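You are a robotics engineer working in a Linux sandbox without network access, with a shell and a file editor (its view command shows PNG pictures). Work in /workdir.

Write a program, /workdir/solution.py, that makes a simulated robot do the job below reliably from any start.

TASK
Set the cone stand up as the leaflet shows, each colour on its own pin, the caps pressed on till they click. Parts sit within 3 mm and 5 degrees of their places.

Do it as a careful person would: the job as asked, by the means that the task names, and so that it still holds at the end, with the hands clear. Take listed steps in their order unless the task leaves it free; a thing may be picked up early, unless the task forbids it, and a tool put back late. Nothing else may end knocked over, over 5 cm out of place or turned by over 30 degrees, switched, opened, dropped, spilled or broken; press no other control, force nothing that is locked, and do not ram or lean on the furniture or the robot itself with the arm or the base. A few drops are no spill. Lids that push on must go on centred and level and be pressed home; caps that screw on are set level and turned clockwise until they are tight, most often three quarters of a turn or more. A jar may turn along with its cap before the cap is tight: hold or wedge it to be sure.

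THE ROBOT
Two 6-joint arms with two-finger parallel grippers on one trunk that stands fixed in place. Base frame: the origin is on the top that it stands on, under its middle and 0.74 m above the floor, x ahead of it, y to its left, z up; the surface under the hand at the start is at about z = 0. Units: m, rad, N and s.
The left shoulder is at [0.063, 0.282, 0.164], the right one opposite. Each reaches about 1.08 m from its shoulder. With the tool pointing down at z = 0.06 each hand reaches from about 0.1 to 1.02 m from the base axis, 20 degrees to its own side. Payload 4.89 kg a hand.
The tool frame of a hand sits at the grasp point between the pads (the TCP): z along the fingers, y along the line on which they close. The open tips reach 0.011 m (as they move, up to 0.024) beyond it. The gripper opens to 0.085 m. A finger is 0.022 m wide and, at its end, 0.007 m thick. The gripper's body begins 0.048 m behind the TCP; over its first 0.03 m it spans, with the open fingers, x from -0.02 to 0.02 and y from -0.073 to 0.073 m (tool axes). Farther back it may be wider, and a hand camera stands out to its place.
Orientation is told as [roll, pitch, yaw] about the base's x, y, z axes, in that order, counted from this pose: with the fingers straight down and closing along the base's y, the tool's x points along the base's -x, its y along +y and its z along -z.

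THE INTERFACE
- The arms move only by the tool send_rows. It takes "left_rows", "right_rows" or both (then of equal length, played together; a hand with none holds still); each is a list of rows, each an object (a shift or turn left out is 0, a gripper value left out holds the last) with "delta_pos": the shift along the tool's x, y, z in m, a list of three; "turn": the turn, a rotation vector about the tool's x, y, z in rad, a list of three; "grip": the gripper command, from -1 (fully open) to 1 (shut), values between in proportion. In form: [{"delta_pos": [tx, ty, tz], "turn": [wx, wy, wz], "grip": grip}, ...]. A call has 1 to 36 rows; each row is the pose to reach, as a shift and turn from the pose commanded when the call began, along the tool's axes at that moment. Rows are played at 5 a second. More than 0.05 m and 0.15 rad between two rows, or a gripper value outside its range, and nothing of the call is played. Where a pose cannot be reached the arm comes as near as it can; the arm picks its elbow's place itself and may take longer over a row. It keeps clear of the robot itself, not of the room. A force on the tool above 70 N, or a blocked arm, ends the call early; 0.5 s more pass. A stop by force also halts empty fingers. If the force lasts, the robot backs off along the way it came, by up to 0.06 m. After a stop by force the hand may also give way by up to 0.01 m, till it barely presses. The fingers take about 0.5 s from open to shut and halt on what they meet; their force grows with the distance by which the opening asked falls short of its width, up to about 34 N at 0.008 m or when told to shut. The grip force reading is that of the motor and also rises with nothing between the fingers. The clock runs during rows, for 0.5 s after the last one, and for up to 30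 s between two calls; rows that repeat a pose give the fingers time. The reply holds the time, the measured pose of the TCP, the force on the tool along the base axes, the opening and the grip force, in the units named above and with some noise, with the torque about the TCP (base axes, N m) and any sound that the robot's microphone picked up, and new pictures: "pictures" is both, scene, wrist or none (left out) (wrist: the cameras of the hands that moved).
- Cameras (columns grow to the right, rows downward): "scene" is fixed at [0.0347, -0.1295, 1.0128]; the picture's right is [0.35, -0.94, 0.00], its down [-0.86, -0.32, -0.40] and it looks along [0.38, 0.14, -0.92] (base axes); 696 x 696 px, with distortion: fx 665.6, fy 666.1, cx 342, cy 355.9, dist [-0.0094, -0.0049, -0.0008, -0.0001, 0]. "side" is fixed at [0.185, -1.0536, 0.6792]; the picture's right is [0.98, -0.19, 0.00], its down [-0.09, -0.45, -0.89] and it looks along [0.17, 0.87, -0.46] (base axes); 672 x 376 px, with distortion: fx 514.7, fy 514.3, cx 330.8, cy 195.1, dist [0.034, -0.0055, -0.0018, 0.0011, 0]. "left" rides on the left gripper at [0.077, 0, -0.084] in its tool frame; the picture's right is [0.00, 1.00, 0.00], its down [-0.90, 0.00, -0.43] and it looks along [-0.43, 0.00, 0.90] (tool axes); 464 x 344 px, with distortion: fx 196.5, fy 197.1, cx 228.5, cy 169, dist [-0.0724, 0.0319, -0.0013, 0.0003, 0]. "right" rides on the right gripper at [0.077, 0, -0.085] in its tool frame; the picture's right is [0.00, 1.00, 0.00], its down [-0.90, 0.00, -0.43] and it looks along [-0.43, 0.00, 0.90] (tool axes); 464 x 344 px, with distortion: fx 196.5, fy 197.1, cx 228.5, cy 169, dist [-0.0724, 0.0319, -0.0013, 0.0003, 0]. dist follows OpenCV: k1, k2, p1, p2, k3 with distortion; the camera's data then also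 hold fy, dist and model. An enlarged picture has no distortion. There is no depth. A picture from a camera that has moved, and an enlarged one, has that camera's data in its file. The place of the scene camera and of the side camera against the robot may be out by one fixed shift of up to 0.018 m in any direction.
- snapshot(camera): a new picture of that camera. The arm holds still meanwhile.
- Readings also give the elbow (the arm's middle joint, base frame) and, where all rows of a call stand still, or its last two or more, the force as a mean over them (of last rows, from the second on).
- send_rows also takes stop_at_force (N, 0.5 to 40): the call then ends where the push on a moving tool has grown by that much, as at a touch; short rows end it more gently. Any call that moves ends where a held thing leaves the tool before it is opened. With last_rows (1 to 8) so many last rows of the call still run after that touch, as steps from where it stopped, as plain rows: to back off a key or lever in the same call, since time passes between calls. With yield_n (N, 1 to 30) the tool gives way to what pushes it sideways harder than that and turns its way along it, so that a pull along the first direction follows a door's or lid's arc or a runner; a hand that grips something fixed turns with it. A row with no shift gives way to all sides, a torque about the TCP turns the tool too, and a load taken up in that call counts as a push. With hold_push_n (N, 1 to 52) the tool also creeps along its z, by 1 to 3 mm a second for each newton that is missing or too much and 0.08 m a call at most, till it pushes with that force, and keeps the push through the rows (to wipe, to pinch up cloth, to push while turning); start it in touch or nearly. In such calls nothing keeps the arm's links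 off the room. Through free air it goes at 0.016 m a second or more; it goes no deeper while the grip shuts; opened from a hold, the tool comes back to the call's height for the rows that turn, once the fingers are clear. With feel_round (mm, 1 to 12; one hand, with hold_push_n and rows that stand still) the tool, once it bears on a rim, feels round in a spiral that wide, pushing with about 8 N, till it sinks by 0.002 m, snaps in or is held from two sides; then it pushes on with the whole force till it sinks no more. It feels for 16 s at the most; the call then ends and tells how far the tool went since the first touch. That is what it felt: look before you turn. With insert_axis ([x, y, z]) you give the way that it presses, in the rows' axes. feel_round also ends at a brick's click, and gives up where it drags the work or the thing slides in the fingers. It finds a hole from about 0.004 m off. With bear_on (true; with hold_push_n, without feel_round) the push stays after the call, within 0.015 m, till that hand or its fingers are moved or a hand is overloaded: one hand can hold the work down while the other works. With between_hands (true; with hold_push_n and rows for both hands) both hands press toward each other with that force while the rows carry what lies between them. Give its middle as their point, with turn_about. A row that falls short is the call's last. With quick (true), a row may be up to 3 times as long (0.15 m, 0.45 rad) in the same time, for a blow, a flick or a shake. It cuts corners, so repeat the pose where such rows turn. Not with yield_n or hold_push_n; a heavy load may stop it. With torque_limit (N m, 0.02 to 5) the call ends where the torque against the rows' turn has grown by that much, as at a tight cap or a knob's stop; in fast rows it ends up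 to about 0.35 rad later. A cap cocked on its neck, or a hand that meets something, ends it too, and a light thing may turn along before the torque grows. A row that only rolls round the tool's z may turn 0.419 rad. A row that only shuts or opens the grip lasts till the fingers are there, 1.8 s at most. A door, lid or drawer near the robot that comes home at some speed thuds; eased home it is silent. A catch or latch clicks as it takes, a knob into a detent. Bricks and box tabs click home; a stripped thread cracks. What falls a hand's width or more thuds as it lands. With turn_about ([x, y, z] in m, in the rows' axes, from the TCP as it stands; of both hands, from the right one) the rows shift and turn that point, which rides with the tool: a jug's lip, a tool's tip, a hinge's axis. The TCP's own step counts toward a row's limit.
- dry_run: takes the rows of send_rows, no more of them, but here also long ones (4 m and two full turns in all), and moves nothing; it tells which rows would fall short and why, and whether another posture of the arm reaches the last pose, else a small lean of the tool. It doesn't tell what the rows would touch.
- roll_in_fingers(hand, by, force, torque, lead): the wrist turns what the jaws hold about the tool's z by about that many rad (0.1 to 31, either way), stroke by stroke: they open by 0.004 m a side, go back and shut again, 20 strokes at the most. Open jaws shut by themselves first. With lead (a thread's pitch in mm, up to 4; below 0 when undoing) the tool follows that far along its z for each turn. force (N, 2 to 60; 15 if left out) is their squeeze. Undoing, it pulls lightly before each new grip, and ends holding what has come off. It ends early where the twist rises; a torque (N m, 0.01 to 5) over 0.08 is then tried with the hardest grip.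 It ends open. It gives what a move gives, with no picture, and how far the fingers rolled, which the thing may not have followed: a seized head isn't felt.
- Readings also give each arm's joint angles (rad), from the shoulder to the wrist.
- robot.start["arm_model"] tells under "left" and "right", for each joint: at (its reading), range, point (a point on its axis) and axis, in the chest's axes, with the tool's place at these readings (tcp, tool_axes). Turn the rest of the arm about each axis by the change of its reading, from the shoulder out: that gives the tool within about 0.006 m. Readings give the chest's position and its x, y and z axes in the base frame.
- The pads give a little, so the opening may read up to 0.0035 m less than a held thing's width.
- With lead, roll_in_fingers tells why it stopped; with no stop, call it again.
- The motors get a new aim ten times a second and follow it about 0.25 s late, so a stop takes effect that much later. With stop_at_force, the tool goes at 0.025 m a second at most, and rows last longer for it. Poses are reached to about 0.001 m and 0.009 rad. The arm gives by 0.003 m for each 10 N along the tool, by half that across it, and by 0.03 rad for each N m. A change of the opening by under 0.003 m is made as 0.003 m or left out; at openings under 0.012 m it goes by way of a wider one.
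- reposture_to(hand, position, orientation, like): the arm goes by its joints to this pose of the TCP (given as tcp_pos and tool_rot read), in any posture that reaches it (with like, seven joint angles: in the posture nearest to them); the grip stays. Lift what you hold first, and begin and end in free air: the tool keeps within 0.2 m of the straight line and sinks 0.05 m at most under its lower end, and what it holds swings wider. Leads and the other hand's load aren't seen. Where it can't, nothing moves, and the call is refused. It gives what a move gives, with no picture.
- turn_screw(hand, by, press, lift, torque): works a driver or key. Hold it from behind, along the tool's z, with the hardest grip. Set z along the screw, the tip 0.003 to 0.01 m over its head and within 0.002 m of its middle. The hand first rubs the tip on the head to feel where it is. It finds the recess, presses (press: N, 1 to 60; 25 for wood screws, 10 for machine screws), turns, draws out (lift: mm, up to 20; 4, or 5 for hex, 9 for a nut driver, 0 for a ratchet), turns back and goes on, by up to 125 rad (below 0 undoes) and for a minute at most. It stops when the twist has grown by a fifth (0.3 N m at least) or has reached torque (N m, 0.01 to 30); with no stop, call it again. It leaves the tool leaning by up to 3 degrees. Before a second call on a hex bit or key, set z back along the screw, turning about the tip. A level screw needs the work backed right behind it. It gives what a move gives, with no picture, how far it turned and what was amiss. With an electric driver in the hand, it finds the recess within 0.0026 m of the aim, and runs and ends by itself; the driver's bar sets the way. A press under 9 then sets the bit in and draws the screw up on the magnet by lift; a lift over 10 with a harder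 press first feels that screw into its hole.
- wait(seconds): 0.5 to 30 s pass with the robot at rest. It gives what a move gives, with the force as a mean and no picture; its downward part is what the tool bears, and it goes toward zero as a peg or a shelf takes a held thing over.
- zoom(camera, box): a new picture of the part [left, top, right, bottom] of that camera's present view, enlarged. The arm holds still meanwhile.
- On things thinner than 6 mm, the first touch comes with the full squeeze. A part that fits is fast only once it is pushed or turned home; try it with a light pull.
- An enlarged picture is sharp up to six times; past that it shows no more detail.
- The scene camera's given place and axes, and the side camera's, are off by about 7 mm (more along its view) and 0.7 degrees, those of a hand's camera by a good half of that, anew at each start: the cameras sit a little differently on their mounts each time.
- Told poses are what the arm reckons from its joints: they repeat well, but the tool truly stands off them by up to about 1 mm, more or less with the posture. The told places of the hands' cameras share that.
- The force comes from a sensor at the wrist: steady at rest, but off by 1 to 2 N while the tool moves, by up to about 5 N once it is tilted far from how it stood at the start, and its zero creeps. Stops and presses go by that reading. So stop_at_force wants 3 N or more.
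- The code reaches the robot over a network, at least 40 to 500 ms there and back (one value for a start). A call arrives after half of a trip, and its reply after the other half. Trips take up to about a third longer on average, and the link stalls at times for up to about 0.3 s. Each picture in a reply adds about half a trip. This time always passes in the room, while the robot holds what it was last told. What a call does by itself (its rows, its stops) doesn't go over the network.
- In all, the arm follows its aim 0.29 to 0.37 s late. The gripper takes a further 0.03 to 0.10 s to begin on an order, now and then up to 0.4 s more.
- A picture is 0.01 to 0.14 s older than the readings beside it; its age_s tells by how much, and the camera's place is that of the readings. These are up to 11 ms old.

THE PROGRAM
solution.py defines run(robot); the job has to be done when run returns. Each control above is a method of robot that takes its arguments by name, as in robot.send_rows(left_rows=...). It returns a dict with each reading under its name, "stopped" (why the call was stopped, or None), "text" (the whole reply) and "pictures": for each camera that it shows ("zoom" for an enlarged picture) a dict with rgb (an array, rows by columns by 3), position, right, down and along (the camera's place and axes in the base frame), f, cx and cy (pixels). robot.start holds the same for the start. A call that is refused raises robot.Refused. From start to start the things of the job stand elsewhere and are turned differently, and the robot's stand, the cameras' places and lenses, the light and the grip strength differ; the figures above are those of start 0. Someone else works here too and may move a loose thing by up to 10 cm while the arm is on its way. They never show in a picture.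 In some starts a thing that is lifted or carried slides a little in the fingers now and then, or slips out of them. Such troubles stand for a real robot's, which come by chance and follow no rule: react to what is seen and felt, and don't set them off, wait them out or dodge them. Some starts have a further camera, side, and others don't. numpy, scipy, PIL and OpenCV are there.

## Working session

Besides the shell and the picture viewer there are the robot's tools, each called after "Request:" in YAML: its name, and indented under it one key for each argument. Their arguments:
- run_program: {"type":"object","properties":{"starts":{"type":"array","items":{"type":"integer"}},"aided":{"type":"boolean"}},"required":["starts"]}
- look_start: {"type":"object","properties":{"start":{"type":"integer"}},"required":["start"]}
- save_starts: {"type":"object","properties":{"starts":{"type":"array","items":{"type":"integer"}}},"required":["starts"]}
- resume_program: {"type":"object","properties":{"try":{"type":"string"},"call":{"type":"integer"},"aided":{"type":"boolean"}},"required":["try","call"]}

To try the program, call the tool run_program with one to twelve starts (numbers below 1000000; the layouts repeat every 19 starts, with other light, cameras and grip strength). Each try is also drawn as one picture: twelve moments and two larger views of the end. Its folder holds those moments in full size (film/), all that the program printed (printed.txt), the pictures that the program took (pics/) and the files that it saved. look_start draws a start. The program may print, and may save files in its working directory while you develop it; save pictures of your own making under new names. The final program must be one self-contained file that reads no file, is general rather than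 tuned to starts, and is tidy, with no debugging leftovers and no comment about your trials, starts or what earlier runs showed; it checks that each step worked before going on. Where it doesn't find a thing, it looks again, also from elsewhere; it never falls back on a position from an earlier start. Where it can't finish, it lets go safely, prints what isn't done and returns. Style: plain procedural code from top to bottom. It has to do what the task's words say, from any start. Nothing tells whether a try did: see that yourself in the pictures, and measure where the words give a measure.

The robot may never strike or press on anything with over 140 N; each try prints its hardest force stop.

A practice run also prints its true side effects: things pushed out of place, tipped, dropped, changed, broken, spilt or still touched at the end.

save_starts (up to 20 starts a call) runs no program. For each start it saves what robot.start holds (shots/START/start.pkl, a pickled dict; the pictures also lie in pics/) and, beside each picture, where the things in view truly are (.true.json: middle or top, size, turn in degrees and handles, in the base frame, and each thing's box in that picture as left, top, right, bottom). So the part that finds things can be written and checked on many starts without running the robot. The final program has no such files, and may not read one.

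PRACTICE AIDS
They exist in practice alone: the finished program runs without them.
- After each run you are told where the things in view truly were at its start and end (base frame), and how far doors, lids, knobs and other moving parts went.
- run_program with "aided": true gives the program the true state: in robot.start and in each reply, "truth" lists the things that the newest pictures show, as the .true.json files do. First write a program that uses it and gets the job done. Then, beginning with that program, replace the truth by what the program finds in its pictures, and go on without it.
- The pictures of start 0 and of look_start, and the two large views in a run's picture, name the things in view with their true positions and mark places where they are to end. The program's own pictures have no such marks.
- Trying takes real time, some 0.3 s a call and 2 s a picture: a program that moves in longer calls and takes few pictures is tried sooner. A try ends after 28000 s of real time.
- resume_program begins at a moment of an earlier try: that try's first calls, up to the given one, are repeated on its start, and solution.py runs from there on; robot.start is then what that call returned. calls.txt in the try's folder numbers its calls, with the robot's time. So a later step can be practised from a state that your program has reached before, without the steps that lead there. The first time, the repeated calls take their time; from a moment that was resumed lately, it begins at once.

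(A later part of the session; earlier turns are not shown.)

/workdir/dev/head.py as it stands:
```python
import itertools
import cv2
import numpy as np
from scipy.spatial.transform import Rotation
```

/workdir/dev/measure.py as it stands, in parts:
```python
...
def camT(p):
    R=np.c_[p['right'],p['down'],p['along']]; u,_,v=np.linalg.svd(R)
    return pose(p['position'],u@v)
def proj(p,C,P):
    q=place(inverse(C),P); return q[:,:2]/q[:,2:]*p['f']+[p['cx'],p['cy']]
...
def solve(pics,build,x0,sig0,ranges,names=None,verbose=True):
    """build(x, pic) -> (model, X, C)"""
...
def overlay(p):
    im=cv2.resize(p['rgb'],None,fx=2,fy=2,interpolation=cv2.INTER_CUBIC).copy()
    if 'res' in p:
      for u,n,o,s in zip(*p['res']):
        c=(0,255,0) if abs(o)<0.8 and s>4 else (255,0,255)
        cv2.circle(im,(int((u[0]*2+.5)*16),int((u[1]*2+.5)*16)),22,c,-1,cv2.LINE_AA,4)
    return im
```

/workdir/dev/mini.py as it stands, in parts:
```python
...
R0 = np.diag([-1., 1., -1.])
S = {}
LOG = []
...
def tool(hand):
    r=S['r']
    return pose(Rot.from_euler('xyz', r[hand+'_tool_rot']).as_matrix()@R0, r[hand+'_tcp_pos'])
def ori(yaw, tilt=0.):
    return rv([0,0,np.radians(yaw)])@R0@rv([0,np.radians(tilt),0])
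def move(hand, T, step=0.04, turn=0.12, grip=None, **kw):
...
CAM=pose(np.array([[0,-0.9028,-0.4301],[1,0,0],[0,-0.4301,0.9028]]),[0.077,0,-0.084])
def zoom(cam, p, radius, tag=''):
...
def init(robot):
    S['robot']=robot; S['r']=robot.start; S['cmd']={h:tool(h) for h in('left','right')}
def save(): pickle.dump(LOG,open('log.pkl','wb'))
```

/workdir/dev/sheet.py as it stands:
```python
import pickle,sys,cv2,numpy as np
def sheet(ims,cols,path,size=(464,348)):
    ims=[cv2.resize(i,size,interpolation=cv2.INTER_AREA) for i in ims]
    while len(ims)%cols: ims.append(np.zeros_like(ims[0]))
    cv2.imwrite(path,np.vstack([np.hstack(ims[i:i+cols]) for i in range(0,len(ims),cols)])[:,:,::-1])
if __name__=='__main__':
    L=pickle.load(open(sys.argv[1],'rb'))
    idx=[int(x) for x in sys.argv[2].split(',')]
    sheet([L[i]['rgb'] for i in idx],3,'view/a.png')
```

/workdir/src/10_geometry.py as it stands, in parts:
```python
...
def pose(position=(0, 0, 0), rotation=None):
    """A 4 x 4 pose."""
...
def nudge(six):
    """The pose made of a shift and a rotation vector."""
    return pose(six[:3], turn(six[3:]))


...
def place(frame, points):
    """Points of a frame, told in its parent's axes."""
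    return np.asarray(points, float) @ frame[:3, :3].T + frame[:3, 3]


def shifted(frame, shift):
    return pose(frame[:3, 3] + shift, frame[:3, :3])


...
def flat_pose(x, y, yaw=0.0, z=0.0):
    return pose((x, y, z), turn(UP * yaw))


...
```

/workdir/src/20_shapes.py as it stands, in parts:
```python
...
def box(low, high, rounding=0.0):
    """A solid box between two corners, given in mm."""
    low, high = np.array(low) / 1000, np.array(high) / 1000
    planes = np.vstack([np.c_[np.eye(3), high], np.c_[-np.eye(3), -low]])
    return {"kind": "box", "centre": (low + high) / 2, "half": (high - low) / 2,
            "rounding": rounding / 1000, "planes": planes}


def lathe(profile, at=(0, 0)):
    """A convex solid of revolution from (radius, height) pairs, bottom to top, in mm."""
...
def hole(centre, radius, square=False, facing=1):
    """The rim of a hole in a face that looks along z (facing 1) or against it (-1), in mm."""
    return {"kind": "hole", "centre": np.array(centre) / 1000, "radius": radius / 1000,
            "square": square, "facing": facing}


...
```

View /workdir/view/a.png

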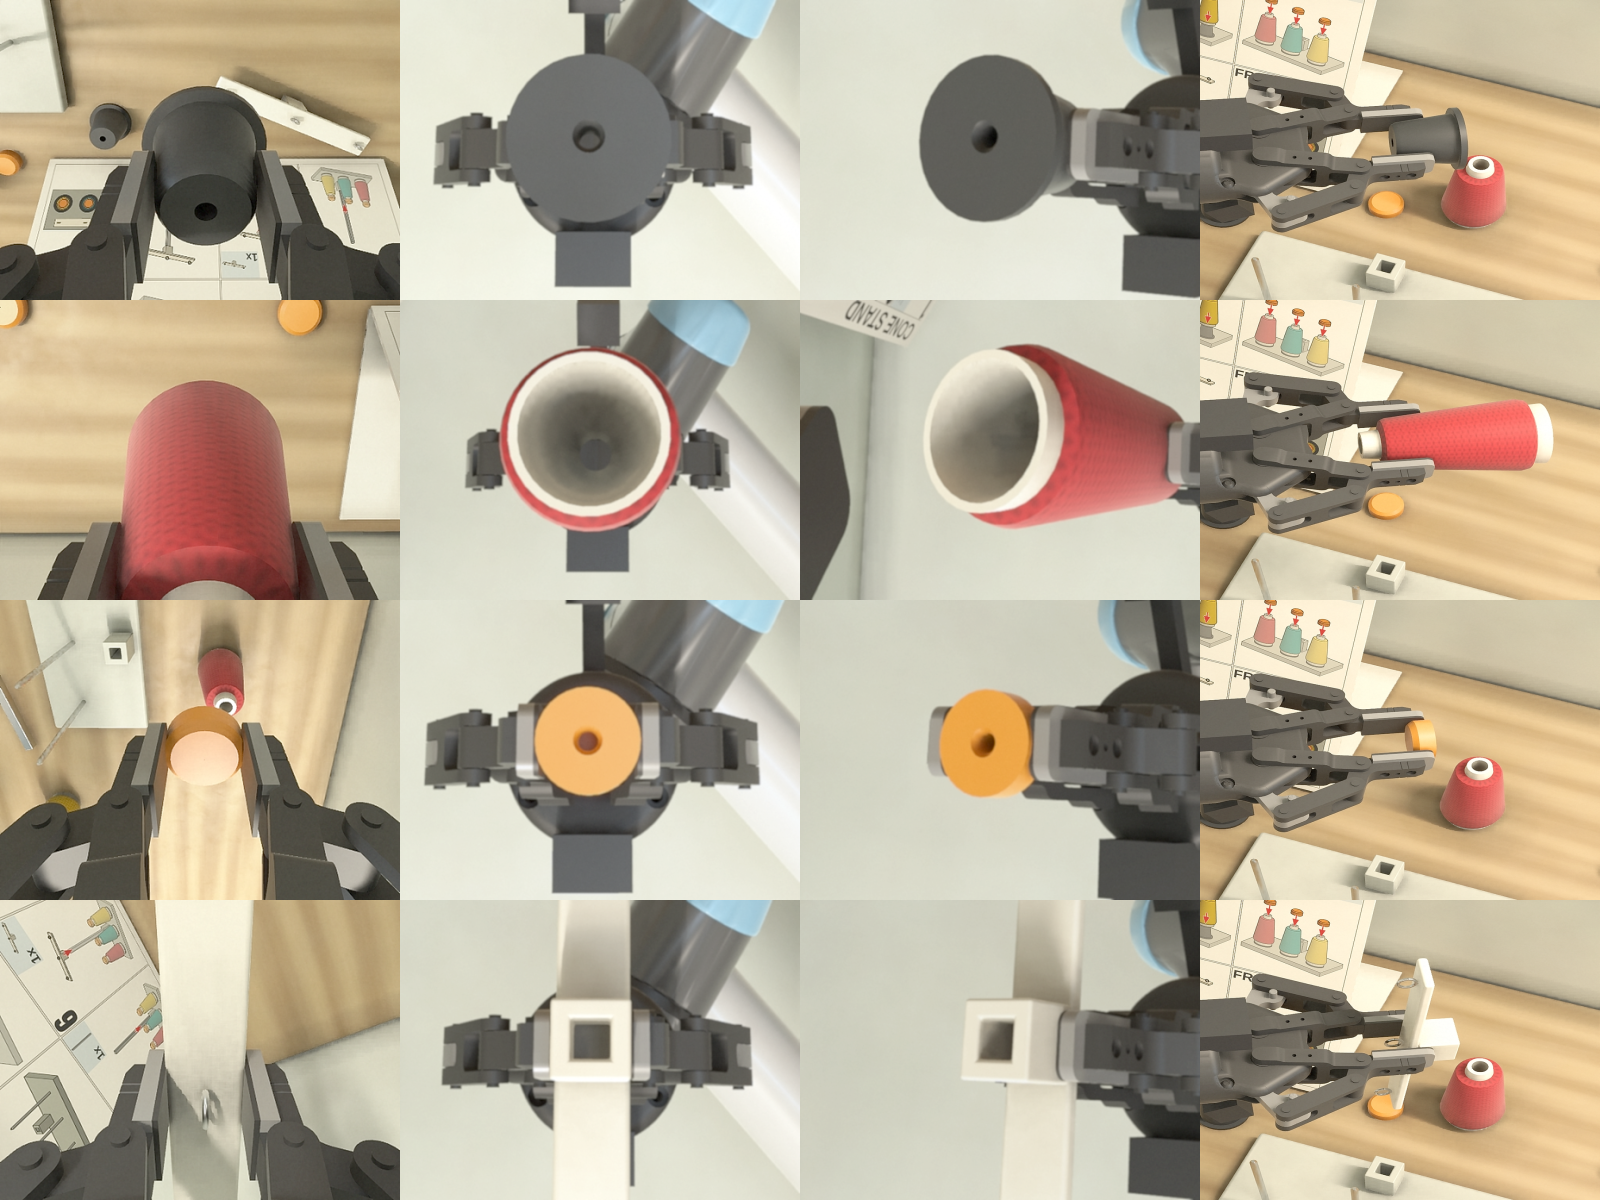

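View /workdir/view/b.png

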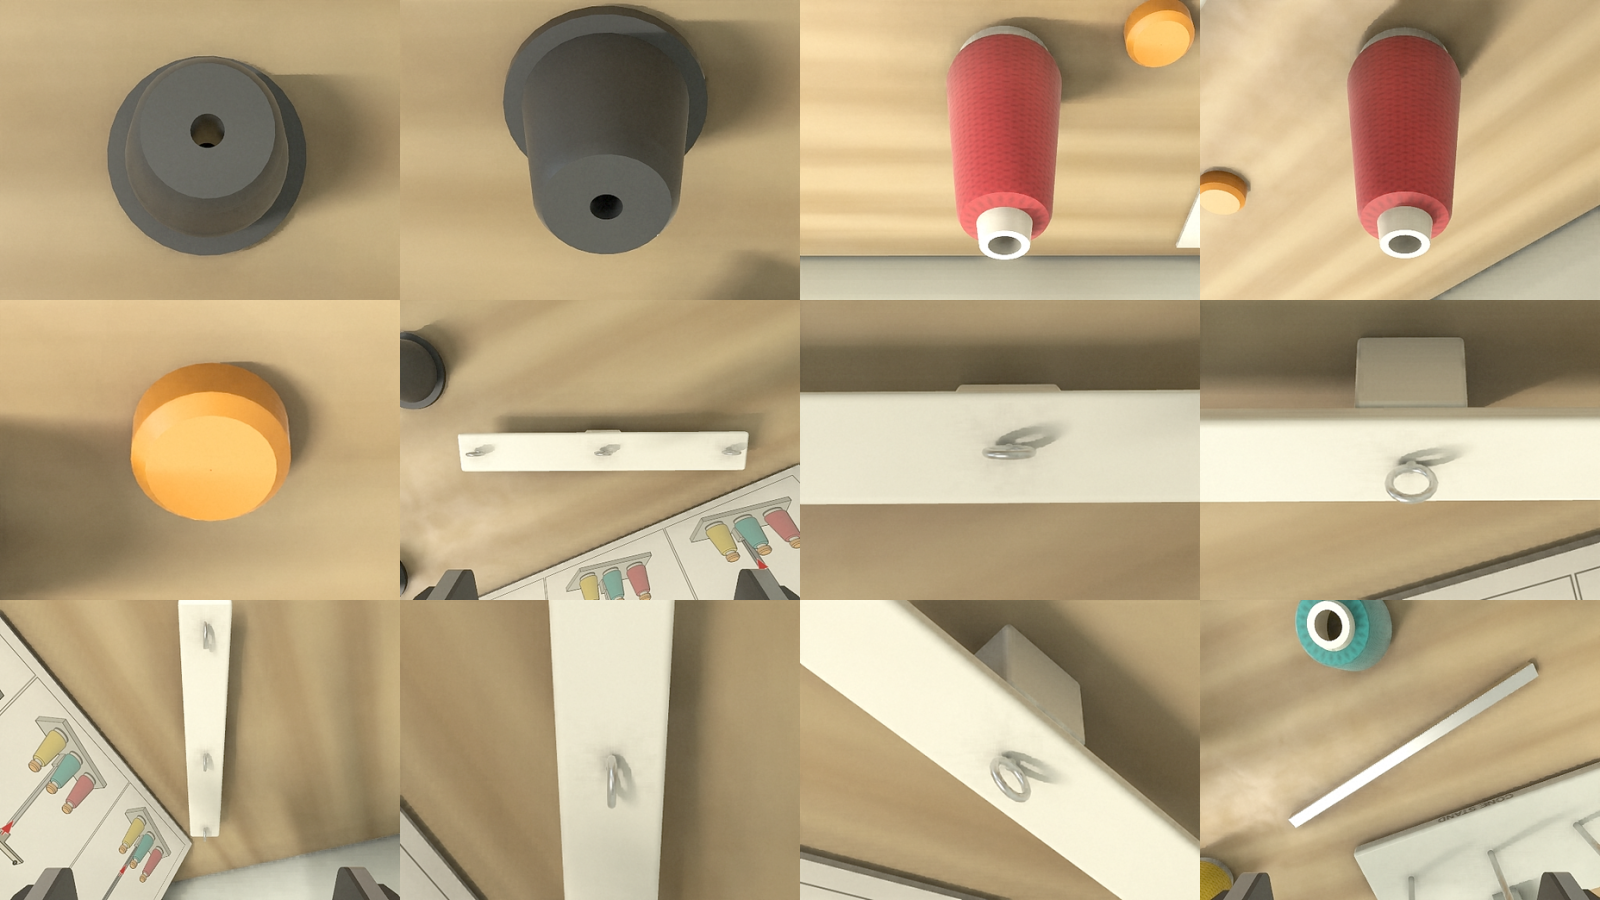

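```bash
cd /workdir; cat > dev/m2.py <<'EOF'
exec(open('/workdir/dev/measure.py').read())
import sys; sys.path.insert(0,'dev'); from sheet import sheet
L=pickle.load(open('runs/005_start0/log.pkl','rb'))
cal=nudge(np.array([-1.06,0.91,2.81,0.87,-1.44,2.33])/1e3)
for i,p in enumerate(L): p['T']=camT(p)@cal; p['v']=i
def go(tag,P,mk,lying=False):
    pics=[p for p in L if p['tag']==tag]
    for j,p in enumerate(pics): p['v']=j//2 if tag=='guide' else j
    n0=len(P)
    for v in range(pics[-1]['v']+1):
        for a in 'xyz': P[f'v{v}{a}']=(0,0.25)
    names=list(P)
    def build(x,p):
        v=dict(zip(names,x)); k=n0+3*p['v']
        return mk(v),flat_pose(v['x']/1e3,v['y']/1e3,np.radians(v.get('yaw',0)),-0.0002),shifted(p['T'],x[k:k+3]/1e3)
    x=solve(pics,build,[P[k][0] for k in names],[P[k][1] for k in names],[3,2,2,1.5,1,1,1,.7,.7,.5,.5],names[:n0],False)
go('holder',dict(x=(316,1),y=(291,1),R=(25,.5),h0=(3,1),r1=(20,1),r2=(15,1),H=(41,.4),hr=(3.7,.5)),
   lambda v:[lathe([(v['R'],0),(v['R'],v['h0'])]),lathe([(v['r1'],v['h0']),(v['r2'],v['H'])]),hole((0,0,v['H']),v['hr'])])
go('cone',dict(x=(517,1),y=(-29,1),R0=(24,1),h0=(9,2),r1=(27,1),r2=(29,.4),h2=(13,2),r3=(20,1),h3=(98,2),r4=(17,2),h4=(102,2),r5=(11,1),r6=(10,1),H=(113,.4),hr=(7,.5)),
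   lambda v:[lathe([(v['R0'],0),(v['R0']-1,v['h0'])]),lathe([(v['r1'],v['h0']),(v['r2'],v['h2']),(v['r3'],v['h3']),(v['r4'],v['h4'])]),lathe([(v['r5'],v['h4']),(v['r6'],v['H'])]),hole((0,0,v['H']),v['hr'])])
go('cap',dict(x=(493,1),y=(46,1),R=(16,.5),h0=(10,1),r2=(13.5,1),H=(14,.4)),
   lambda v:[lathe([(v['R'],0),(v['R'],v['h0']),(v['r2'],v['H'])])])
go('guide',dict(x=(419,1),y=(393,1),yaw=(66,1),L=(95,.4),W=(12,.5),z0=(24,2),z1=(31,2),r=(1.5,.5),b=(12.5,.5),r2=(1,.3)),
   lambda v:[box((-v['L'],-v['W'],v['z0']),(v['L'],v['W'],v['z1']),v['r']),box((-v['b'],-v['b'],0),(v['b'],v['b'],v['z0']+2),v['r2'])])
go('mast',dict(x=(214,1),y=(-33,1),yaw=(68,1),L=(125,.4),W=(6,.3)),
   lambda v:[box((-v['L'],-v['W'],0),(v['L'],v['W'],2*v['W']))])
sheet([overlay(L[i]) for i in (0,2,6,7,10,17,20,21,23)],3,'view/a.png')
EOF
time python3 dev/m2.py
```

```text
x 315.50(0.13); y 291.15(0.13); R 25.00(0.03); h0 3.93(0.16); r1 20.54(0.03); r2 15.60(0.03); H 41.04(0.13); hr 3.53(0.03)
x 516.40(0.15); y -28.58(0.14); R0 24.53(0.20); h0 9.38(1.17); r1 26.88(0.82); r2 29.41(0.06); h2 13.11(0.32); r3 20.48(0.15); h3 96.79(1.12); r4 18.91(0.07); h4 102.13(0.23); r5 11.95(0.06); r6 10.54(0.05); H 113.17(0.19); hr 6.85(0.06)
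x 493.09(0.13); y 46.21(0.13); R 16.01(0.02); h0 10.00(0.09); r2 13.01(0.02); H 13.58(0.09)
x 418.27(0.13); y 393.71(0.14); yaw 66.25(0.03); L 95.02(0.14); W 12.53(0.03); z0 25.37(0.30); z1 30.57(0.27); r 1.36(0.40); b 12.61(0.04); r2 1.27(0.16)
x 213.89(0.45); y -32.96(0.93); yaw 67.95(0.24); L 125.00(0.40); W 5.97(0.19)
real	0m6.531s
user	0m6.513s
sys	0m0.171s
```

View /workdir/view/a.png

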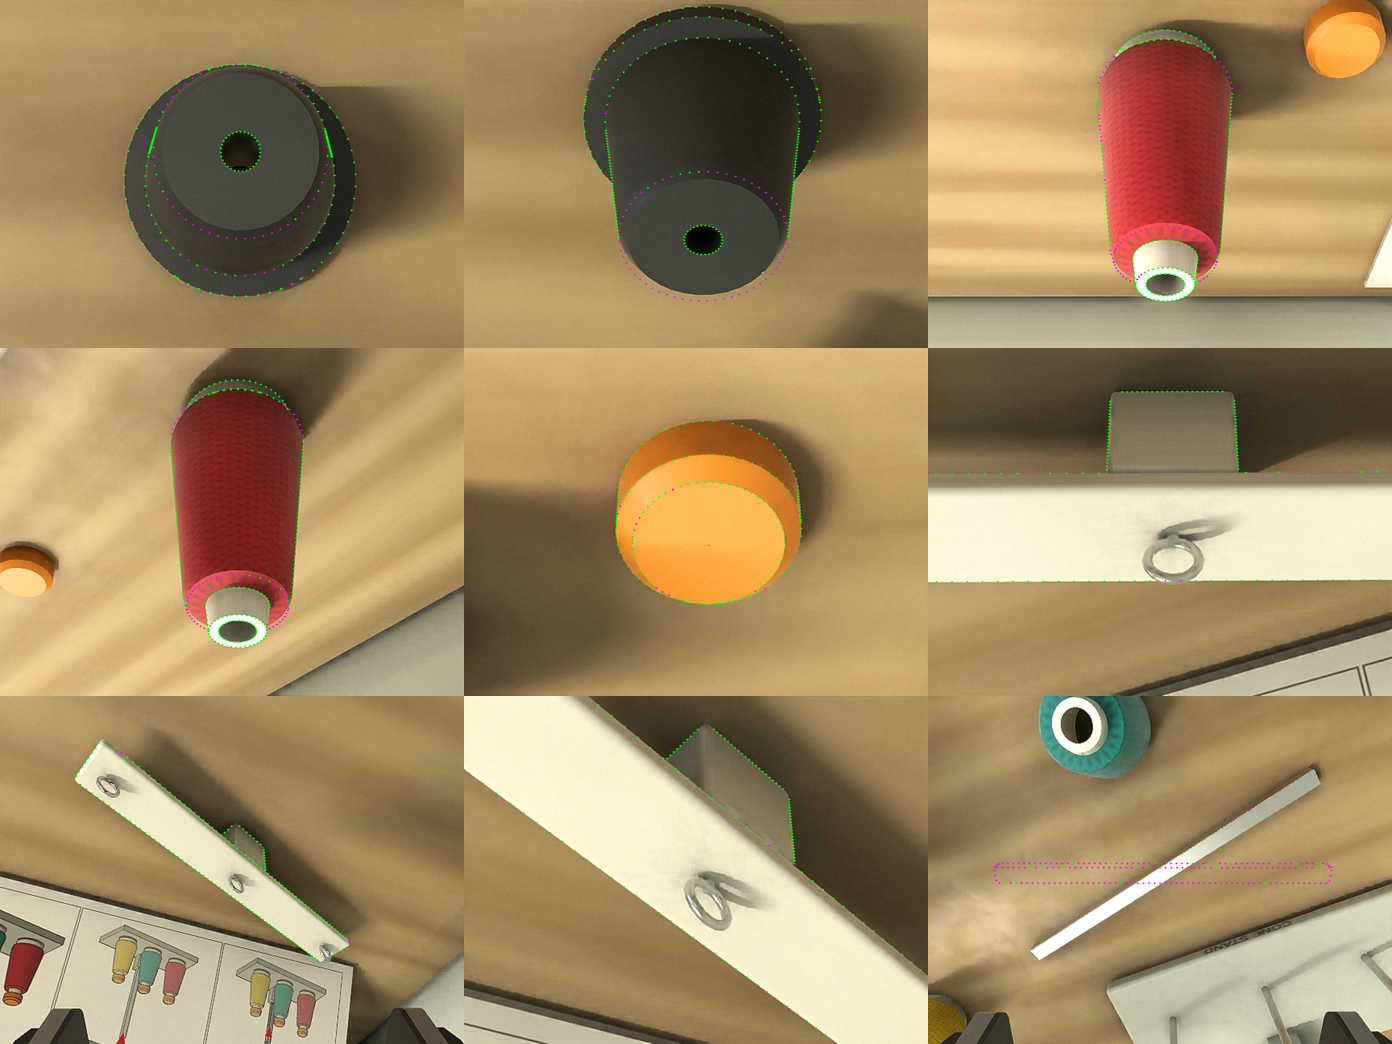

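```bash
cd /workdir; python3 - <<'EOF'
s=open('dev/m2.py').read()
s=s[:s.index("go('holder'")]+'''
go('holder',dict(x=(315.5,1),y=(291.1,1),R=(25,.5),h0=(4,1),r1=(20.5,1),r2=(16,1),h2=(38,1),r3=(14,1),H=(41,.4),hr=(3.5,.5)),
   lambda v:[lathe([(v['R'],0),(v['R'],v['h0'])]),lathe([(v['r1'],v['h0']),(v['r2'],v['h2']),(v['r3'],v['H'])]),hole((0,0,v['H']),v['hr'])])
go('cone',dict(x=(516.4,1),y=(-28.6,1),R0=(24.5,1),h0=(9,1),r1=(26,1),r2=(29,.2),h2=(15,2),r3=(20,1),h3=(99,2),r4=(15,2),h4=(103,2),r5=(12,1),r6=(10.5,1),H=(113,.4),hr=(7,.5)),
   lambda v:[lathe([(v['R0'],0),(v['R0']-1,v['h0'])]),lathe([(v['r1'],v['h0']),(v['r2'],v['h2']),(v['r3'],v['h3']),(v['r5']+.01,v['h4'])]),lathe([(v['r5'],v['h4']),(v['r6'],v['H'])]),hole((0,0,v['H']),v['hr'])])
go('mast',dict(x=(214,1),y=(-33,1),yaw=(100.5,1),L=(125,.4),W=(6,.3)),
   lambda v:[box((-v['L'],-v['W'],0),(v['L'],v['W'],2*v['W']))])
out=[overlay(L[i]) for i in (2,6,23)]
# gripper outline in side zoom pictures: draw tool-frame grid
import json
def grid(png,tool,plane):
    p=json.load(open(png[:-3]+'json')); im=cv2.imread(png)[:,:,::-1]; im=(255*(im/255.)**0.6).astype(np.uint8)
    im=cv2.resize(im,None,fx=3,fy=3,interpolation=cv2.INTER_CUBIC); C=camT(p)
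    for a in range(-100,101,20):
        for z in range(-160,41,20):
            q=[a/1e3,0,z/1e3] if plane=='x' else [0,a/1e3,z/1e3]
            u=proj(p,C,place(tool,[q]))[0]*3+1
            cv2.circle(im,(int(u[0]),int(u[1])),5 if a==0 and z==0 else 2,(255,0,0),-1)
    return im
im=grid('runs/003_start0/pics/001_zoom.png',pose([0.5805,-0.2633,0.3417],TOOL_DOWN),'x')
cv2.imwrite('view/b.png',im[200:1134,500:1400,::-1])
sheet(out,3,'view/a.png')
'''
open('dev/m3.py','w').write(s)
EOF
python3 dev/m3.py
```

```text
x 315.49(0.13); y 291.16(0.13); R 25.00(0.03); h0 3.97(0.15); r1 20.53(0.03); r2 16.06(0.05); h2 37.70(0.22); r3 14.00(0.03); H 41.05(0.12); hr 3.53(0.03)
x 516.36(0.15); y -28.55(0.14); R0 24.46(0.19); h0 8.77(0.82); r1 26.35(0.60); r2 29.36(0.06); h2 13.23(0.32); r3 20.37(0.06); h3 97.93(0.29); r4 15.00(2.00); h4 102.23(0.21); r5 11.96(0.04); r6 10.54(0.05); H 113.24(0.19); hr 6.85(0.05)
x 213.33(0.17); y -33.09(0.33); yaw 101.21(0.05); L 124.98(0.25); W 5.53(0.06)
```

View /workdir/view/a.png

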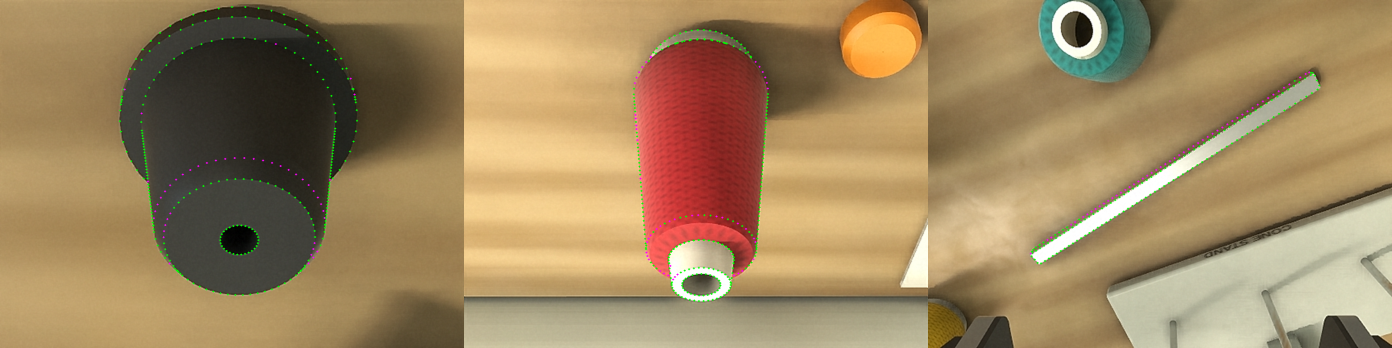

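```bash
cd /workdir; cat > dev/e3.py <<'EOF'
def run(robot):
    init(robot)
    move('right',pose(ori(0),[0.4,-0.3,0.4]))
    move('right',pose(ori(90,-64.5),[0.38,-0.2,0.45]))
    move('left',pose(ori(0),[0.5,0.25,0.36]))
    for yaw,w in((0,0.03),(-90,0.012),(-90,0.045),(-90,0.085)):
        move('left',pose(ori(yaw),[0.38,0.14,0.35]),grip=1-w/0.0425)
        T=tool('left'); z=zoom('right',(T@[0,0,-0.07,1])[:3],0.11,'g'); z['other']=T
    save()
EOF
cat dev/mini.py dev/e3.py > solution.py
```

```text
(no output)
```

Request:
run_program:
  starts: [0]

```text
start 0: the program ran to its end; ended at 17 s after 11 calls; force stops 0; side effects: none; picture: runs/006_start0/film.png
truly, at the start (base frame, m): stand base middle [0.353, 0.01, 0.073], turned -90.0 degrees; cone holder middle [0.092, 0.195, 0.021], turned -113.0 degrees; red thread cone middle [0.517, -0.029, 0.057], turned -141.0 degrees; cone holder middle [0.316, 0.291, 0.021], turned -27.0 degrees; teal thread cone middle [0.111, -0.031, 0.057], turned -62.0 degrees; cone holder middle [0.438, 0.181, 0.021], turned -85.0 degrees; yellow thread cone middle [0.266, -0.274, 0.057], turned 65.0 degrees; square mast middle [0.214, -0.033, 0.006], turned 68.0 degrees; thread guide middle [0.419, 0.393, 0.022], turned 66.0 degrees; cone cap middle [0.493, 0.046, 0.007], turned -91.0 degrees; cone cap middle [0.487, -0.18, 0.007], turned 73.0 degrees; cone cap middle [0.42, -0.164, 0.007], turned -101.0 degrees; leaflet middle [0.585, 0.31, 0.133], turned -90.0 degrees; press spindle middle [0.348, -0.5, 0.069], turned -90.0 degrees
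truly, at the end (base frame, m): stand base middle [0.353, 0.01, 0.073], turned -90.0 degrees; cone holder middle [0.092, 0.195, 0.021], turned -113.0 degrees; red thread cone middle [0.517, -0.029, 0.057], turned -141.0 degrees; cone holder middle [0.316, 0.291, 0.021], turned -27.0 degrees; teal thread cone middle [0.111, -0.031, 0.057], turned -62.0 degrees; cone holder middle [0.438, 0.181, 0.021], turned -85.0 degrees; yellow thread cone middle [0.266, -0.274, 0.057], turned 65.0 degrees; square mast middle [0.214, -0.033, 0.006], turned 68.0 degrees; thread guide middle [0.419, 0.393, 0.022], turned 66.0 degrees; cone cap middle [0.493, 0.046, 0.007], turned -91.0 degrees; cone cap middle [0.487, -0.18, 0.007], turned 73.0 degrees; cone cap middle [0.42, -0.164, 0.007], turned -101.0 degrees; leaflet middle [0.585, 0.31, 0.133], turned -90.0 degrees
right err mm [-0.3  0.   0. ] mrad [ 2. -5.  0.] None [0.7, 0.0, -0.4] 0.0851 []
right err mm [-0.4 -0.3 -0.3] mrad [ 0.3  0.9 -4. ] None [1.8, 2.1, 0.3] 0.0851 []
left err mm [-0.2 -0.2 -0.2] mrad [ 0. -3.  0.] None [0.9, -0.4, 0.5] 0.0851 []
left err mm [-0.1 -0.3 -0.4] mrad [ 2. -1.  2.] None [0.8, 0.1, -0.1] 0.0304 []
left err mm [ 0.2 -0.2  0.6] mrad [-0.   2.   1.8] None [0.4, 0.0, -0.1] 0.0125 []
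left err mm [ 0.2 -0.1  0.6] mrad [-0.   3.   3.8] None [0.3, -0.2, -0.2] 0.0451 []
left err mm [ 0.2 -0.1  0.5] mrad [-0.   3.   3.8] None [0.4, 0.1, -0.3] 0.0851 []
```

```bash
cd /workdir; cat > dev/m4.py <<'EOF'
exec(open('/workdir/dev/measure.py').read())
import sys; sys.path.insert(0,'dev'); from sheet import sheet
L=pickle.load(open('runs/006_start0/log.pkl','rb'))
out=[]
for k,p in enumerate(L):
    im=cv2.resize((255*(p['rgb']/255.)**0.6).astype(np.uint8),None,fx=2,fy=2,interpolation=cv2.INTER_CUBIC); C=camT(p)
    for a in range(-100,101,20):
        for z in range(-160,41,20):
            q=[a/1e3,0,z/1e3] if k==0 else [0,a/1e3,z/1e3]
            u=proj(p,C,place(p['other'],[q]))[0]*2+.5
            cv2.circle(im,(int(u[0]),int(u[1])),5 if a==0 and z==0 else 2,(255,0,0),-1)
    out.append(im[:,114:814])
sheet(out,2,'view/a.png',(600,596))
EOF
python3 dev/m4.py
```

```text
(no output)
```

View /workdir/view/a.png

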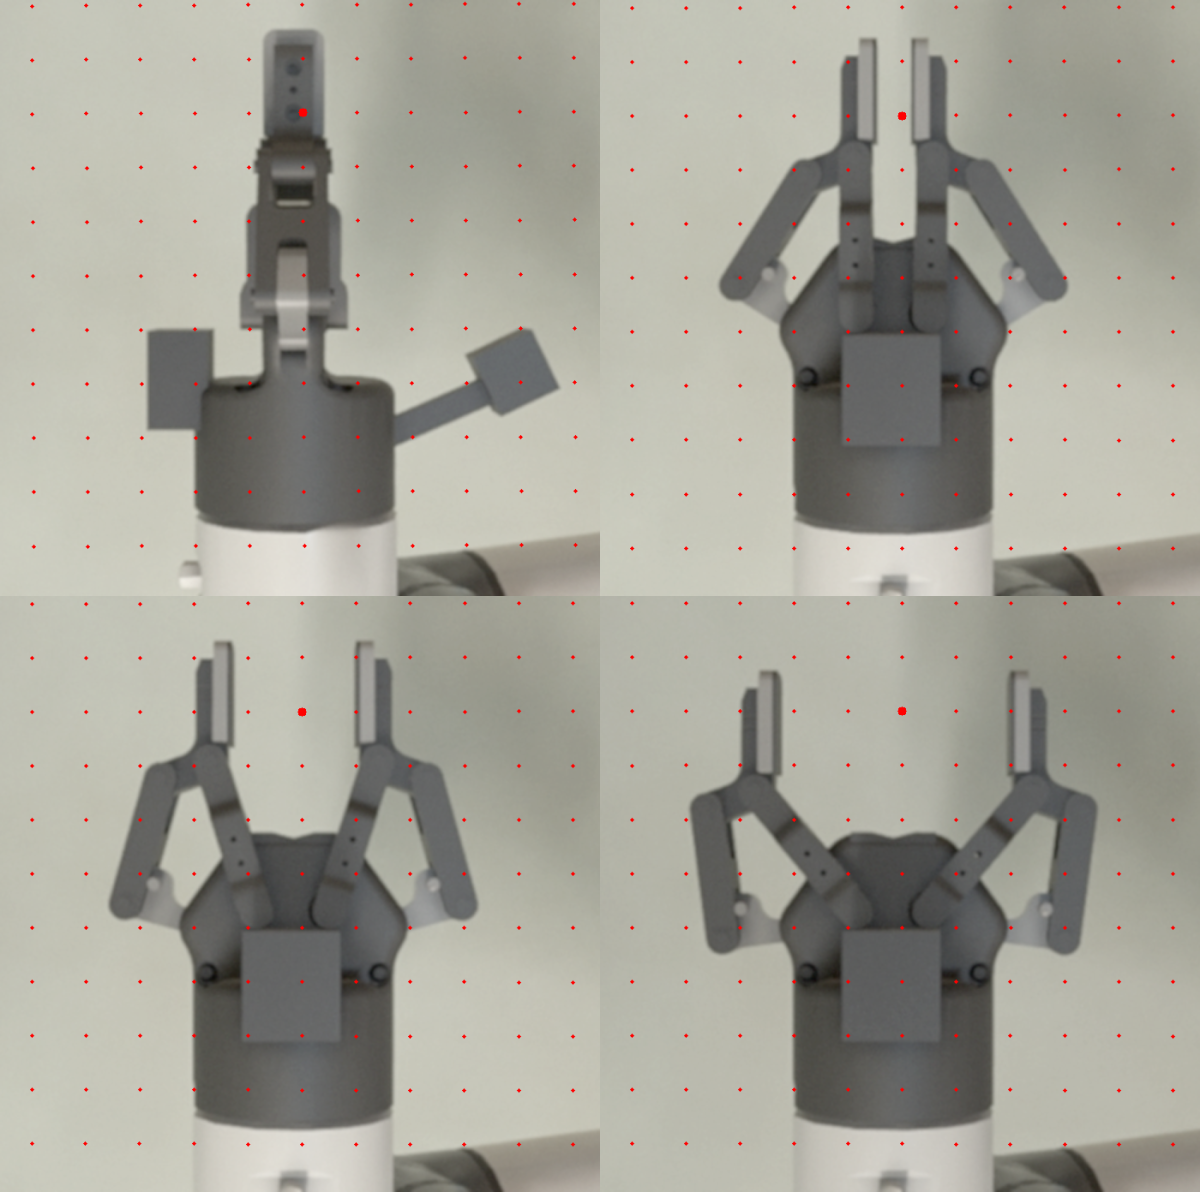

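```bash
cd /workdir
cat > dev/e4.py <<'EOF'
def run(robot):
    init(robot)
    def whole(cam):
        z=dict(robot.zoom(camera=cam,box=[0,0,464,344] if cam!='scene' else [0,0,696,696])['pictures']['zoom']); z['cam']=cam; z['tag']='whole'
        z['reading']={k:v for k,v in S['r'].items() if k not in('pictures','text')}; LOG.append(z)
    def cam_at(hand,p,yaw,lean):
        R=ori(yaw,lean); move(hand,pose(R,np.array(p)-R@CAM[:3,3]))
    for h,s in(('left',1),('right',-1)):
        T=tool(h); T[2,3]=0.38; T[0,3]-=0.02; move(h,T)
        move(h,pose(ori(0),[0.42,0.29*s,0.42]))
    whole('scene')
    for h,s in(('left',1),('right',-1)):
        cam_at(h,[0.38,0.27*s,0.5],0,-5); whole(h)
        cam_at(h,[0.36,0.27*s,0.5],0,25); whole(h)
        cam_at(h,[0.32,0.05*s,0.5],-30*s,25); whole(h)
        cam_at(h,[0.40,0.05*s,0.5],0,-5); whole(h)
        move(h,pose(ori(0),[0.42,0.29*s,0.42]))
    pickle.dump((LOG,robot.start['arm_model']),open('log.pkl','wb'))
EOF
cat dev/mini.py dev/e4.py | sed 's/^    print(hand,.err mm.*/    if r["stopped"] or np.linalg.norm(M[:3,3]-T[:3,3])>0.004: print(r["text"])/' > solution.py
```

```text
(no output)
```

Request:
run_program:
  starts: [1,3,4,6,7,14]

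```text
start 1: the program ran to its end; ended at 26 s after 23 calls; force stops 0; side effects: none; picture: runs/007_start1/film.png
truly, at the start (base frame, m): stand base middle [0.363, 0.001, 0.073], turned -91.0 degrees; cone holder middle [0.385, 0.209, 0.021], turned -57.0 degrees; red thread cone middle [0.552, -0.125, 0.057], turned 151.0 degrees; cone holder middle [0.181, 0.211, 0.021], turned -105.0 degrees; teal thread cone middle [0.104, 0.022, 0.057], turned -175.0 degrees; cone holder middle [0.48, 0.002, 0.021], turned -166.0 degrees; yellow thread cone middle [0.238, -0.227, 0.057], turned -135.0 degrees; square mast middle [0.231, -0.014, 0.006], turned 69.0 degrees; thread guide middle [0.377, 0.395, 0.022], turned -107.0 degrees; cone cap middle [0.028, -0.236, 0.007], turned 105.0 degrees; cone cap middle [0.127, 0.13, 0.007], turned -166.0 degrees; cone cap middle [0.344, -0.409, 0.007], turned -19.0 degrees; leaflet middle [0.585, 0.31, 0.133], turned -90.0 degrees; press spindle middle [0.348, -0.5, 0.069], turned -90.0 degrees; press frame middle [0.358, -0.66, 0.073], turned -90.0 degrees; punch die middle [0.238, -0.455, 0.015], turned -90.0 degrees
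truly, at the end (base frame, m): stand base middle [0.363, 0.001, 0.073], turned -91.0 degrees; cone holder middle [0.385, 0.209, 0.021], turned -57.0 degrees; red thread cone middle [0.552, -0.125, 0.057], turned 151.0 degrees; cone holder middle [0.181, 0.211, 0.021], turned -105.0 degrees; teal thread cone middle [0.104, 0.022, 0.057], turned -175.0 degrees; cone holder middle [0.48, 0.002, 0.021], turned -166.0 degrees; yellow thread cone middle [0.238, -0.227, 0.057], turned -135.0 degrees; square mast middle [0.231, -0.014, 0.006], turned 69.0 degrees; thread guide middle [0.377, 0.395, 0.022], turned -107.0 degrees; cone cap middle [0.028, -0.236, 0.007], turned 105.0 degrees; cone cap middle [0.127, 0.13, 0.007], turned -166.0 degrees; cone cap middle [0.344, -0.409, 0.007], turned -19.0 degrees; leaflet middle [0.585, 0.31, 0.133], turned -90.0 degrees; press spindle middle [0.348, -0.5, 0.069], turned -90.0 degrees

start 3: the program ran to its end; ended at 27 s after 23 calls; force stops 0; side effects: none; picture: runs/007_start3/film.png
truly, at the start (base frame, m): stand base middle [0.403, -0.04, 0.073], turned -90.0 degrees; cone holder middle [0.181, -0.019, 0.021], turned 162.0 degrees; red thread cone middle [0.551, -0.141, 0.057], turned 13.0 degrees; cone holder middle [0.335, 0.189, 0.021], turned 64.0 degrees; teal thread cone middle [0.164, 0.11, 0.057], turned -157.0 degrees; cone holder middle [0.585, -0.039, 0.021], turned -155.0 degrees; yellow thread cone middle [0.329, -0.375, 0.057], turned 51.0 degrees; square mast middle [0.249, 0.055, 0.006], turned 60.0 degrees; thread guide middle [0.301, 0.306, 0.022], turned 26.0 degrees; cone cap middle [0.421, -0.358, 0.007], turned 105.0 degrees; cone cap middle [0.117, -0.216,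 0.007], turned 79.0 degrees; cone cap middle [0.301, -0.199, 0.007], turned 22.0 degrees; leaflet middle [0.598, 0.238, 0.133], turned -87.0 degrees; press spindle middle [0.398, -0.55, 0.069], turned -90.0 degrees; press frame middle [0.408, -0.71, 0.073], turned -90.0 degrees; punch die middle [0.288, -0.505, 0.015], turned -90.0 degrees
truly, at the end (base frame, m): stand base middle [0.403, -0.04, 0.073], turned -90.0 degrees; cone holder middle [0.181, -0.019, 0.021], turned 162.0 degrees; red thread cone middle [0.551, -0.141, 0.057], turned 13.0 degrees; cone holder middle [0.335, 0.189, 0.021], turned 64.0 degrees; teal thread cone middle [0.164, 0.11, 0.057], turned -157.0 degrees; cone holder middle [0.585, -0.039, 0.021], turned -155.0 degrees; yellow thread cone middle [0.329, -0.375, 0.057], turned 51.0 degrees; square mast middle [0.249, 0.055, 0.006], turned 60.0 degrees; thread guide middle [0.301, 0.306, 0.022], turned 26.0 degrees; cone cap middle [0.421, -0.358, 0.007], turned 105.0 degrees; cone cap middle [0.117, -0.216, 0.007], turned 79.0 degrees; cone cap middle [0.301, -0.199, 0.007], turned 22.0 degrees; leaflet middle [0.598, 0.238, 0.133], turned -87.0 degrees; press spindle middle [0.398, -0.55, 0.069], turned -90.0 degrees

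start 4: the program ran to its end; ended at 36 s after 23 calls; force stops 0; side effects: none; picture: runs/007_start4/film.png
truly, at the start (base frame, m): stand base middle [0.353, 0.06, 0.073], turned -90.0 degrees; cone holder middle [0.168, 0.313, 0.021], turned -170.0 degrees; red thread cone middle [0.13, -0.241, 0.057], turned -11.0 degrees; cone holder middle [0.108, -0.034, 0.021], turned -92.0 degrees; teal thread cone middle [0.328, -0.318, 0.057], turned -172.0 degrees; cone holder middle [0.554, 0.046, 0.021], turned 63.0 degrees; yellow thread cone middle [0.406, -0.178, 0.057], turned 143.0 degrees; square mast middle [0.198, 0.138, 0.006], turned 50.0 degrees; thread guide middle [0.342, 0.25, 0.022], turned 19.0 degrees; cone cap middle [0.219, -0.094, 0.007], turned -133.0 degrees; cone cap middle [0.323, -0.171, 0.007], turned 46.0 degrees; cone cap middle [0.482, 0.003, 0.007], turned -22.0 degrees; leaflet middle [0.585, 0.36, 0.133], turned -90.0 degrees; press spindle middle [0.348, -0.45, 0.069], turned -90.0 degrees; punch die middle [0.238, -0.405, 0.015], turned -90.0 degrees; cup die middle [0.238, -0.48, 0.01], turned -90.0 degrees
truly, at the end (base frame, m): stand base middle [0.353, 0.06, 0.073], turned -90.0 degrees; cone holder middle [0.168, 0.313, 0.021], turned -170.0 degrees; red thread cone middle [0.13, -0.241, 0.057], turned -11.0 degrees; cone holder middle [0.108, -0.034, 0.021], turned -92.0 degrees; teal thread cone middle [0.328, -0.318, 0.057], turned -172.0 degrees; cone holder middle [0.554, 0.046, 0.021], turned 63.0 degrees; yellow thread cone middle [0.406, -0.178, 0.057], turned 143.0 degrees; square mast middle [0.198, 0.138, 0.006], turned 50.0 degrees; thread guide middle [0.342, 0.25, 0.022],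 turned 19.0 degrees; cone cap middle [0.219, -0.094, 0.007], turned -133.0 degrees; cone cap middle [0.323, -0.171, 0.007], turned 46.0 degrees; cone cap middle [0.482, 0.003, 0.007], turned -22.0 degrees; leaflet middle [0.585, 0.36, 0.133], turned -90.0 degrees; press spindle middle [0.348, -0.45, 0.069], turned -90.0 degrees

start 6: the program ran to its end; ended at 26 s after 23 calls; force stops 0; side effects: none; picture: runs/007_start6/film.png
truly, at the start (base frame, m): stand base middle [0.317, 0.009, 0.073], turned -177.0 degrees; cone holder middle [0.057, 0.128, 0.021], turned 4.0 degrees; red thread cone middle [0.265, -0.257, 0.057], turned 161.0 degrees; cone holder middle [0.222, 0.355, 0.021], turned -136.0 degrees; teal thread cone middle [0.462, -0.135, 0.057], turned -76.0 degrees; cone holder middle [0.215, 0.145, 0.021], turned -130.0 degrees; yellow thread cone middle [0.072, -0.095, 0.057], turned -169.0 degrees; square mast middle [0.143, 0.138, 0.006], turned 54.0 degrees; thread guide middle [0.349, 0.256, 0.022], turned -100.0 degrees; cone cap middle [0.169, -0.151, 0.007], turned -17.0 degrees; cone cap middle [0.109, -0.291, 0.007], turned 3.0 degrees; cone cap middle [0.171, -0.276, 0.007], turned 19.0 degrees; leaflet middle [0.518, 0.396, 0.133], turned -93.0 degrees
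truly, at the end (base frame, m): stand base middle [0.317, 0.009, 0.073], turned -177.0 degrees; cone holder middle [0.057, 0.128, 0.021], turned 4.0 degrees; red thread cone middle [0.265, -0.257, 0.057], turned 161.0 degrees; cone holder middle [0.222, 0.355, 0.021], turned -136.0 degrees; teal thread cone middle [0.462, -0.135, 0.057], turned -76.0 degrees; cone holder middle [0.215, 0.145, 0.021], turned -130.0 degrees; yellow thread cone middle [0.072, -0.095, 0.057], turned -169.0 degrees; square mast middle [0.143, 0.138, 0.006], turned 54.0 degrees; thread guide middle [0.349, 0.256, 0.022], turned -100.0 degrees; cone cap middle [0.169, -0.151, 0.007], turned -17.0 degrees; cone cap middle [0.109, -0.291, 0.007], turned 3.0 degrees; cone cap middle [0.171, -0.276, 0.007], turned 19.0 degrees; leaflet middle [0.518, 0.396, 0.133], turned -93.0 degrees; press spindle middle [0.298, -0.45, 0.069], turned -90.0 degrees

start 7: the program ran to its end; ended at 27 s after 23 calls; force stops 0; side effects: none; picture: runs/007_start7/film.png
truly, at the start (base frame, m): stand base middle [0.4, -0.046, 0.073], turned -104.0 degrees; cone holder middle [0.237, 0.25, 0.021], turned 102.0 degrees; red thread cone middle [0.452, -0.33, 0.057], turned -8.0 degrees; cone holder middle [0.39, 0.259, 0.021], turned 152.0 degrees; teal thread cone middle [0.119, -0.221, 0.057], turned 96.0 degrees; cone holder middle [0.141, -0.016, 0.021], turned -80.0 degrees; yellow thread cone middle [0.489, -0.238, 0.057], turned 168.0 degrees; square mast middle [0.246, -0.029, 0.006], turned 61.0 degrees; thread guide middle [0.478, 0.215, 0.022], turned -90.0 degrees; cone cap middle [0.45, -0.419, 0.007], turned 20.0 degrees; cone cap middle [0.609, -0.101, 0.007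], turned 180.0 degrees; cone cap middle [0.267, -0.259, 0.007], turned 69.0 degrees; leaflet middle [0.613, 0.319, 0.133], turned -89.0 degrees; punch die middle [0.288, -0.505, 0.015], turned -90.0 degrees; press spindle middle [0.398, -0.55, 0.069], turned -90.0 degrees
truly, at the end (base frame, m): stand base middle [0.4, -0.046, 0.073], turned -104.0 degrees; cone holder middle [0.237, 0.25, 0.021], turned 102.0 degrees; red thread cone middle [0.452, -0.33, 0.057], turned -8.0 degrees; cone holder middle [0.39, 0.259, 0.021], turned 152.0 degrees; teal thread cone middle [0.119, -0.221, 0.057], turned 96.0 degrees; cone holder middle [0.141, -0.016, 0.021], turned -80.0 degrees; yellow thread cone middle [0.489, -0.238, 0.057], turned 168.0 degrees; square mast middle [0.246, -0.029, 0.006], turned 61.0 degrees; thread guide middle [0.478, 0.215, 0.022], turned -90.0 degrees; cone cap middle [0.45, -0.419, 0.007], turned 20.0 degrees; cone cap middle [0.609, -0.101, 0.007], turned 180.0 degrees; cone cap middle [0.267, -0.259, 0.007], turned 69.0 degrees; leaflet middle [0.613, 0.319, 0.133], turned -89.0 degrees; press spindle middle [0.398, -0.55, 0.069], turned -90.0 degrees

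start 14: the program ran to its end; ended at 26 s after 23 calls; force stops 0; side effects: none; picture: runs/007_start14/film.png
truly, at the start (base frame, m): stand base middle [0.565, -0.083, 0.073], turned 168.0 degrees; cone holder middle [0.285, 0.156, 0.021], turned 87.0 degrees; red thread cone middle [0.231, -0.248, 0.057], turned 51.0 degrees; cone holder middle [0.404, 0.266, 0.021], turned 154.0 degrees; teal thread cone middle [0.382, -0.177, 0.057], turned -93.0 degrees; cone holder middle [0.302, 0.012, 0.021], turned 15.0 degrees; yellow thread cone middle [0.405, -0.288, 0.057], turned -40.0 degrees; square mast middle [0.216, -0.027, 0.006], turned 55.0 degrees; thread guide middle [0.423, 0.111, 0.022], turned 56.0 degrees; cone cap middle [0.288, -0.073, 0.007], turned 2.0 degrees; cone cap middle [0.561, -0.278, 0.007], turned -162.0 degrees; cone cap middle [0.279, 0.081, 0.007], turned 135.0 degrees; leaflet middle [0.619, 0.303, 0.133], turned -91.0 degrees
truly, at the end (base frame, m): stand base middle [0.565, -0.083, 0.073], turned 168.0 degrees; cone holder middle [0.285, 0.156, 0.021], turned 87.0 degrees; red thread cone middle [0.231, -0.248, 0.057], turned 51.0 degrees; cone holder middle [0.404, 0.266, 0.021], turned 154.0 degrees; teal thread cone middle [0.382, -0.177, 0.057], turned -93.0 degrees; cone holder middle [0.302, 0.012, 0.021], turned 15.0 degrees; yellow thread cone middle [0.405, -0.288, 0.057], turned -40.0 degrees; square mast middle [0.216, -0.027, 0.006], turned 55.0 degrees; thread guide middle [0.423, 0.111, 0.022], turned 56.0 degrees; cone cap middle [0.288, -0.073, 0.007], turned 2.0 degrees; cone cap middle [0.561, -0.278, 0.007], turned -162.0 degrees; cone cap middle [0.279, 0.081, 0.007], turned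 135.0 degrees; leaflet middle [0.619, 0.303, 0.133], turned -91.0 degrees; press spindle middle [0.398, -0.55, 0.069], turned -90.0 degrees
```

```bash
cd /workdir; ls runs
```

```text
002_start0
003_start0
004_start0
005_start0
006_start0
007_start1
007_start14
007_start3
007_start4
007_start6
007_start7
```

```bash
cd /workdir; python3 -c "
import pickle,sys
sys.path.insert(0,'dev')
from sheet import sheet
import numpy as np
o=[]
for s in (4,6):
    L,_=pickle.load(open(f'runs/007_start{s}/log.pkl','rb'))
    o+=[p['rgb'] for p in L[1:]]
print({k:v for k,v in L[1].items() if k not in('rgb','reading','tool')})
sheet(o,4,'view/a.png',(400,300))
"
```

```text
{'position': array([0.3804, 0.2706, 0.5003]), 'right': array([-1.5e-03,  1.0e+00,  9.0e-04]), 'down': array([8.629e-01, 8.000e-04, 5.053e-01]), 'along': array([ 0.5053,  0.0015, -0.8629]), 'f': 189.3, 'cx': 228.9, 'cy': 170.1, 'age_s': 0.027, 'cam': 'left', 'tag': 'whole'}
```

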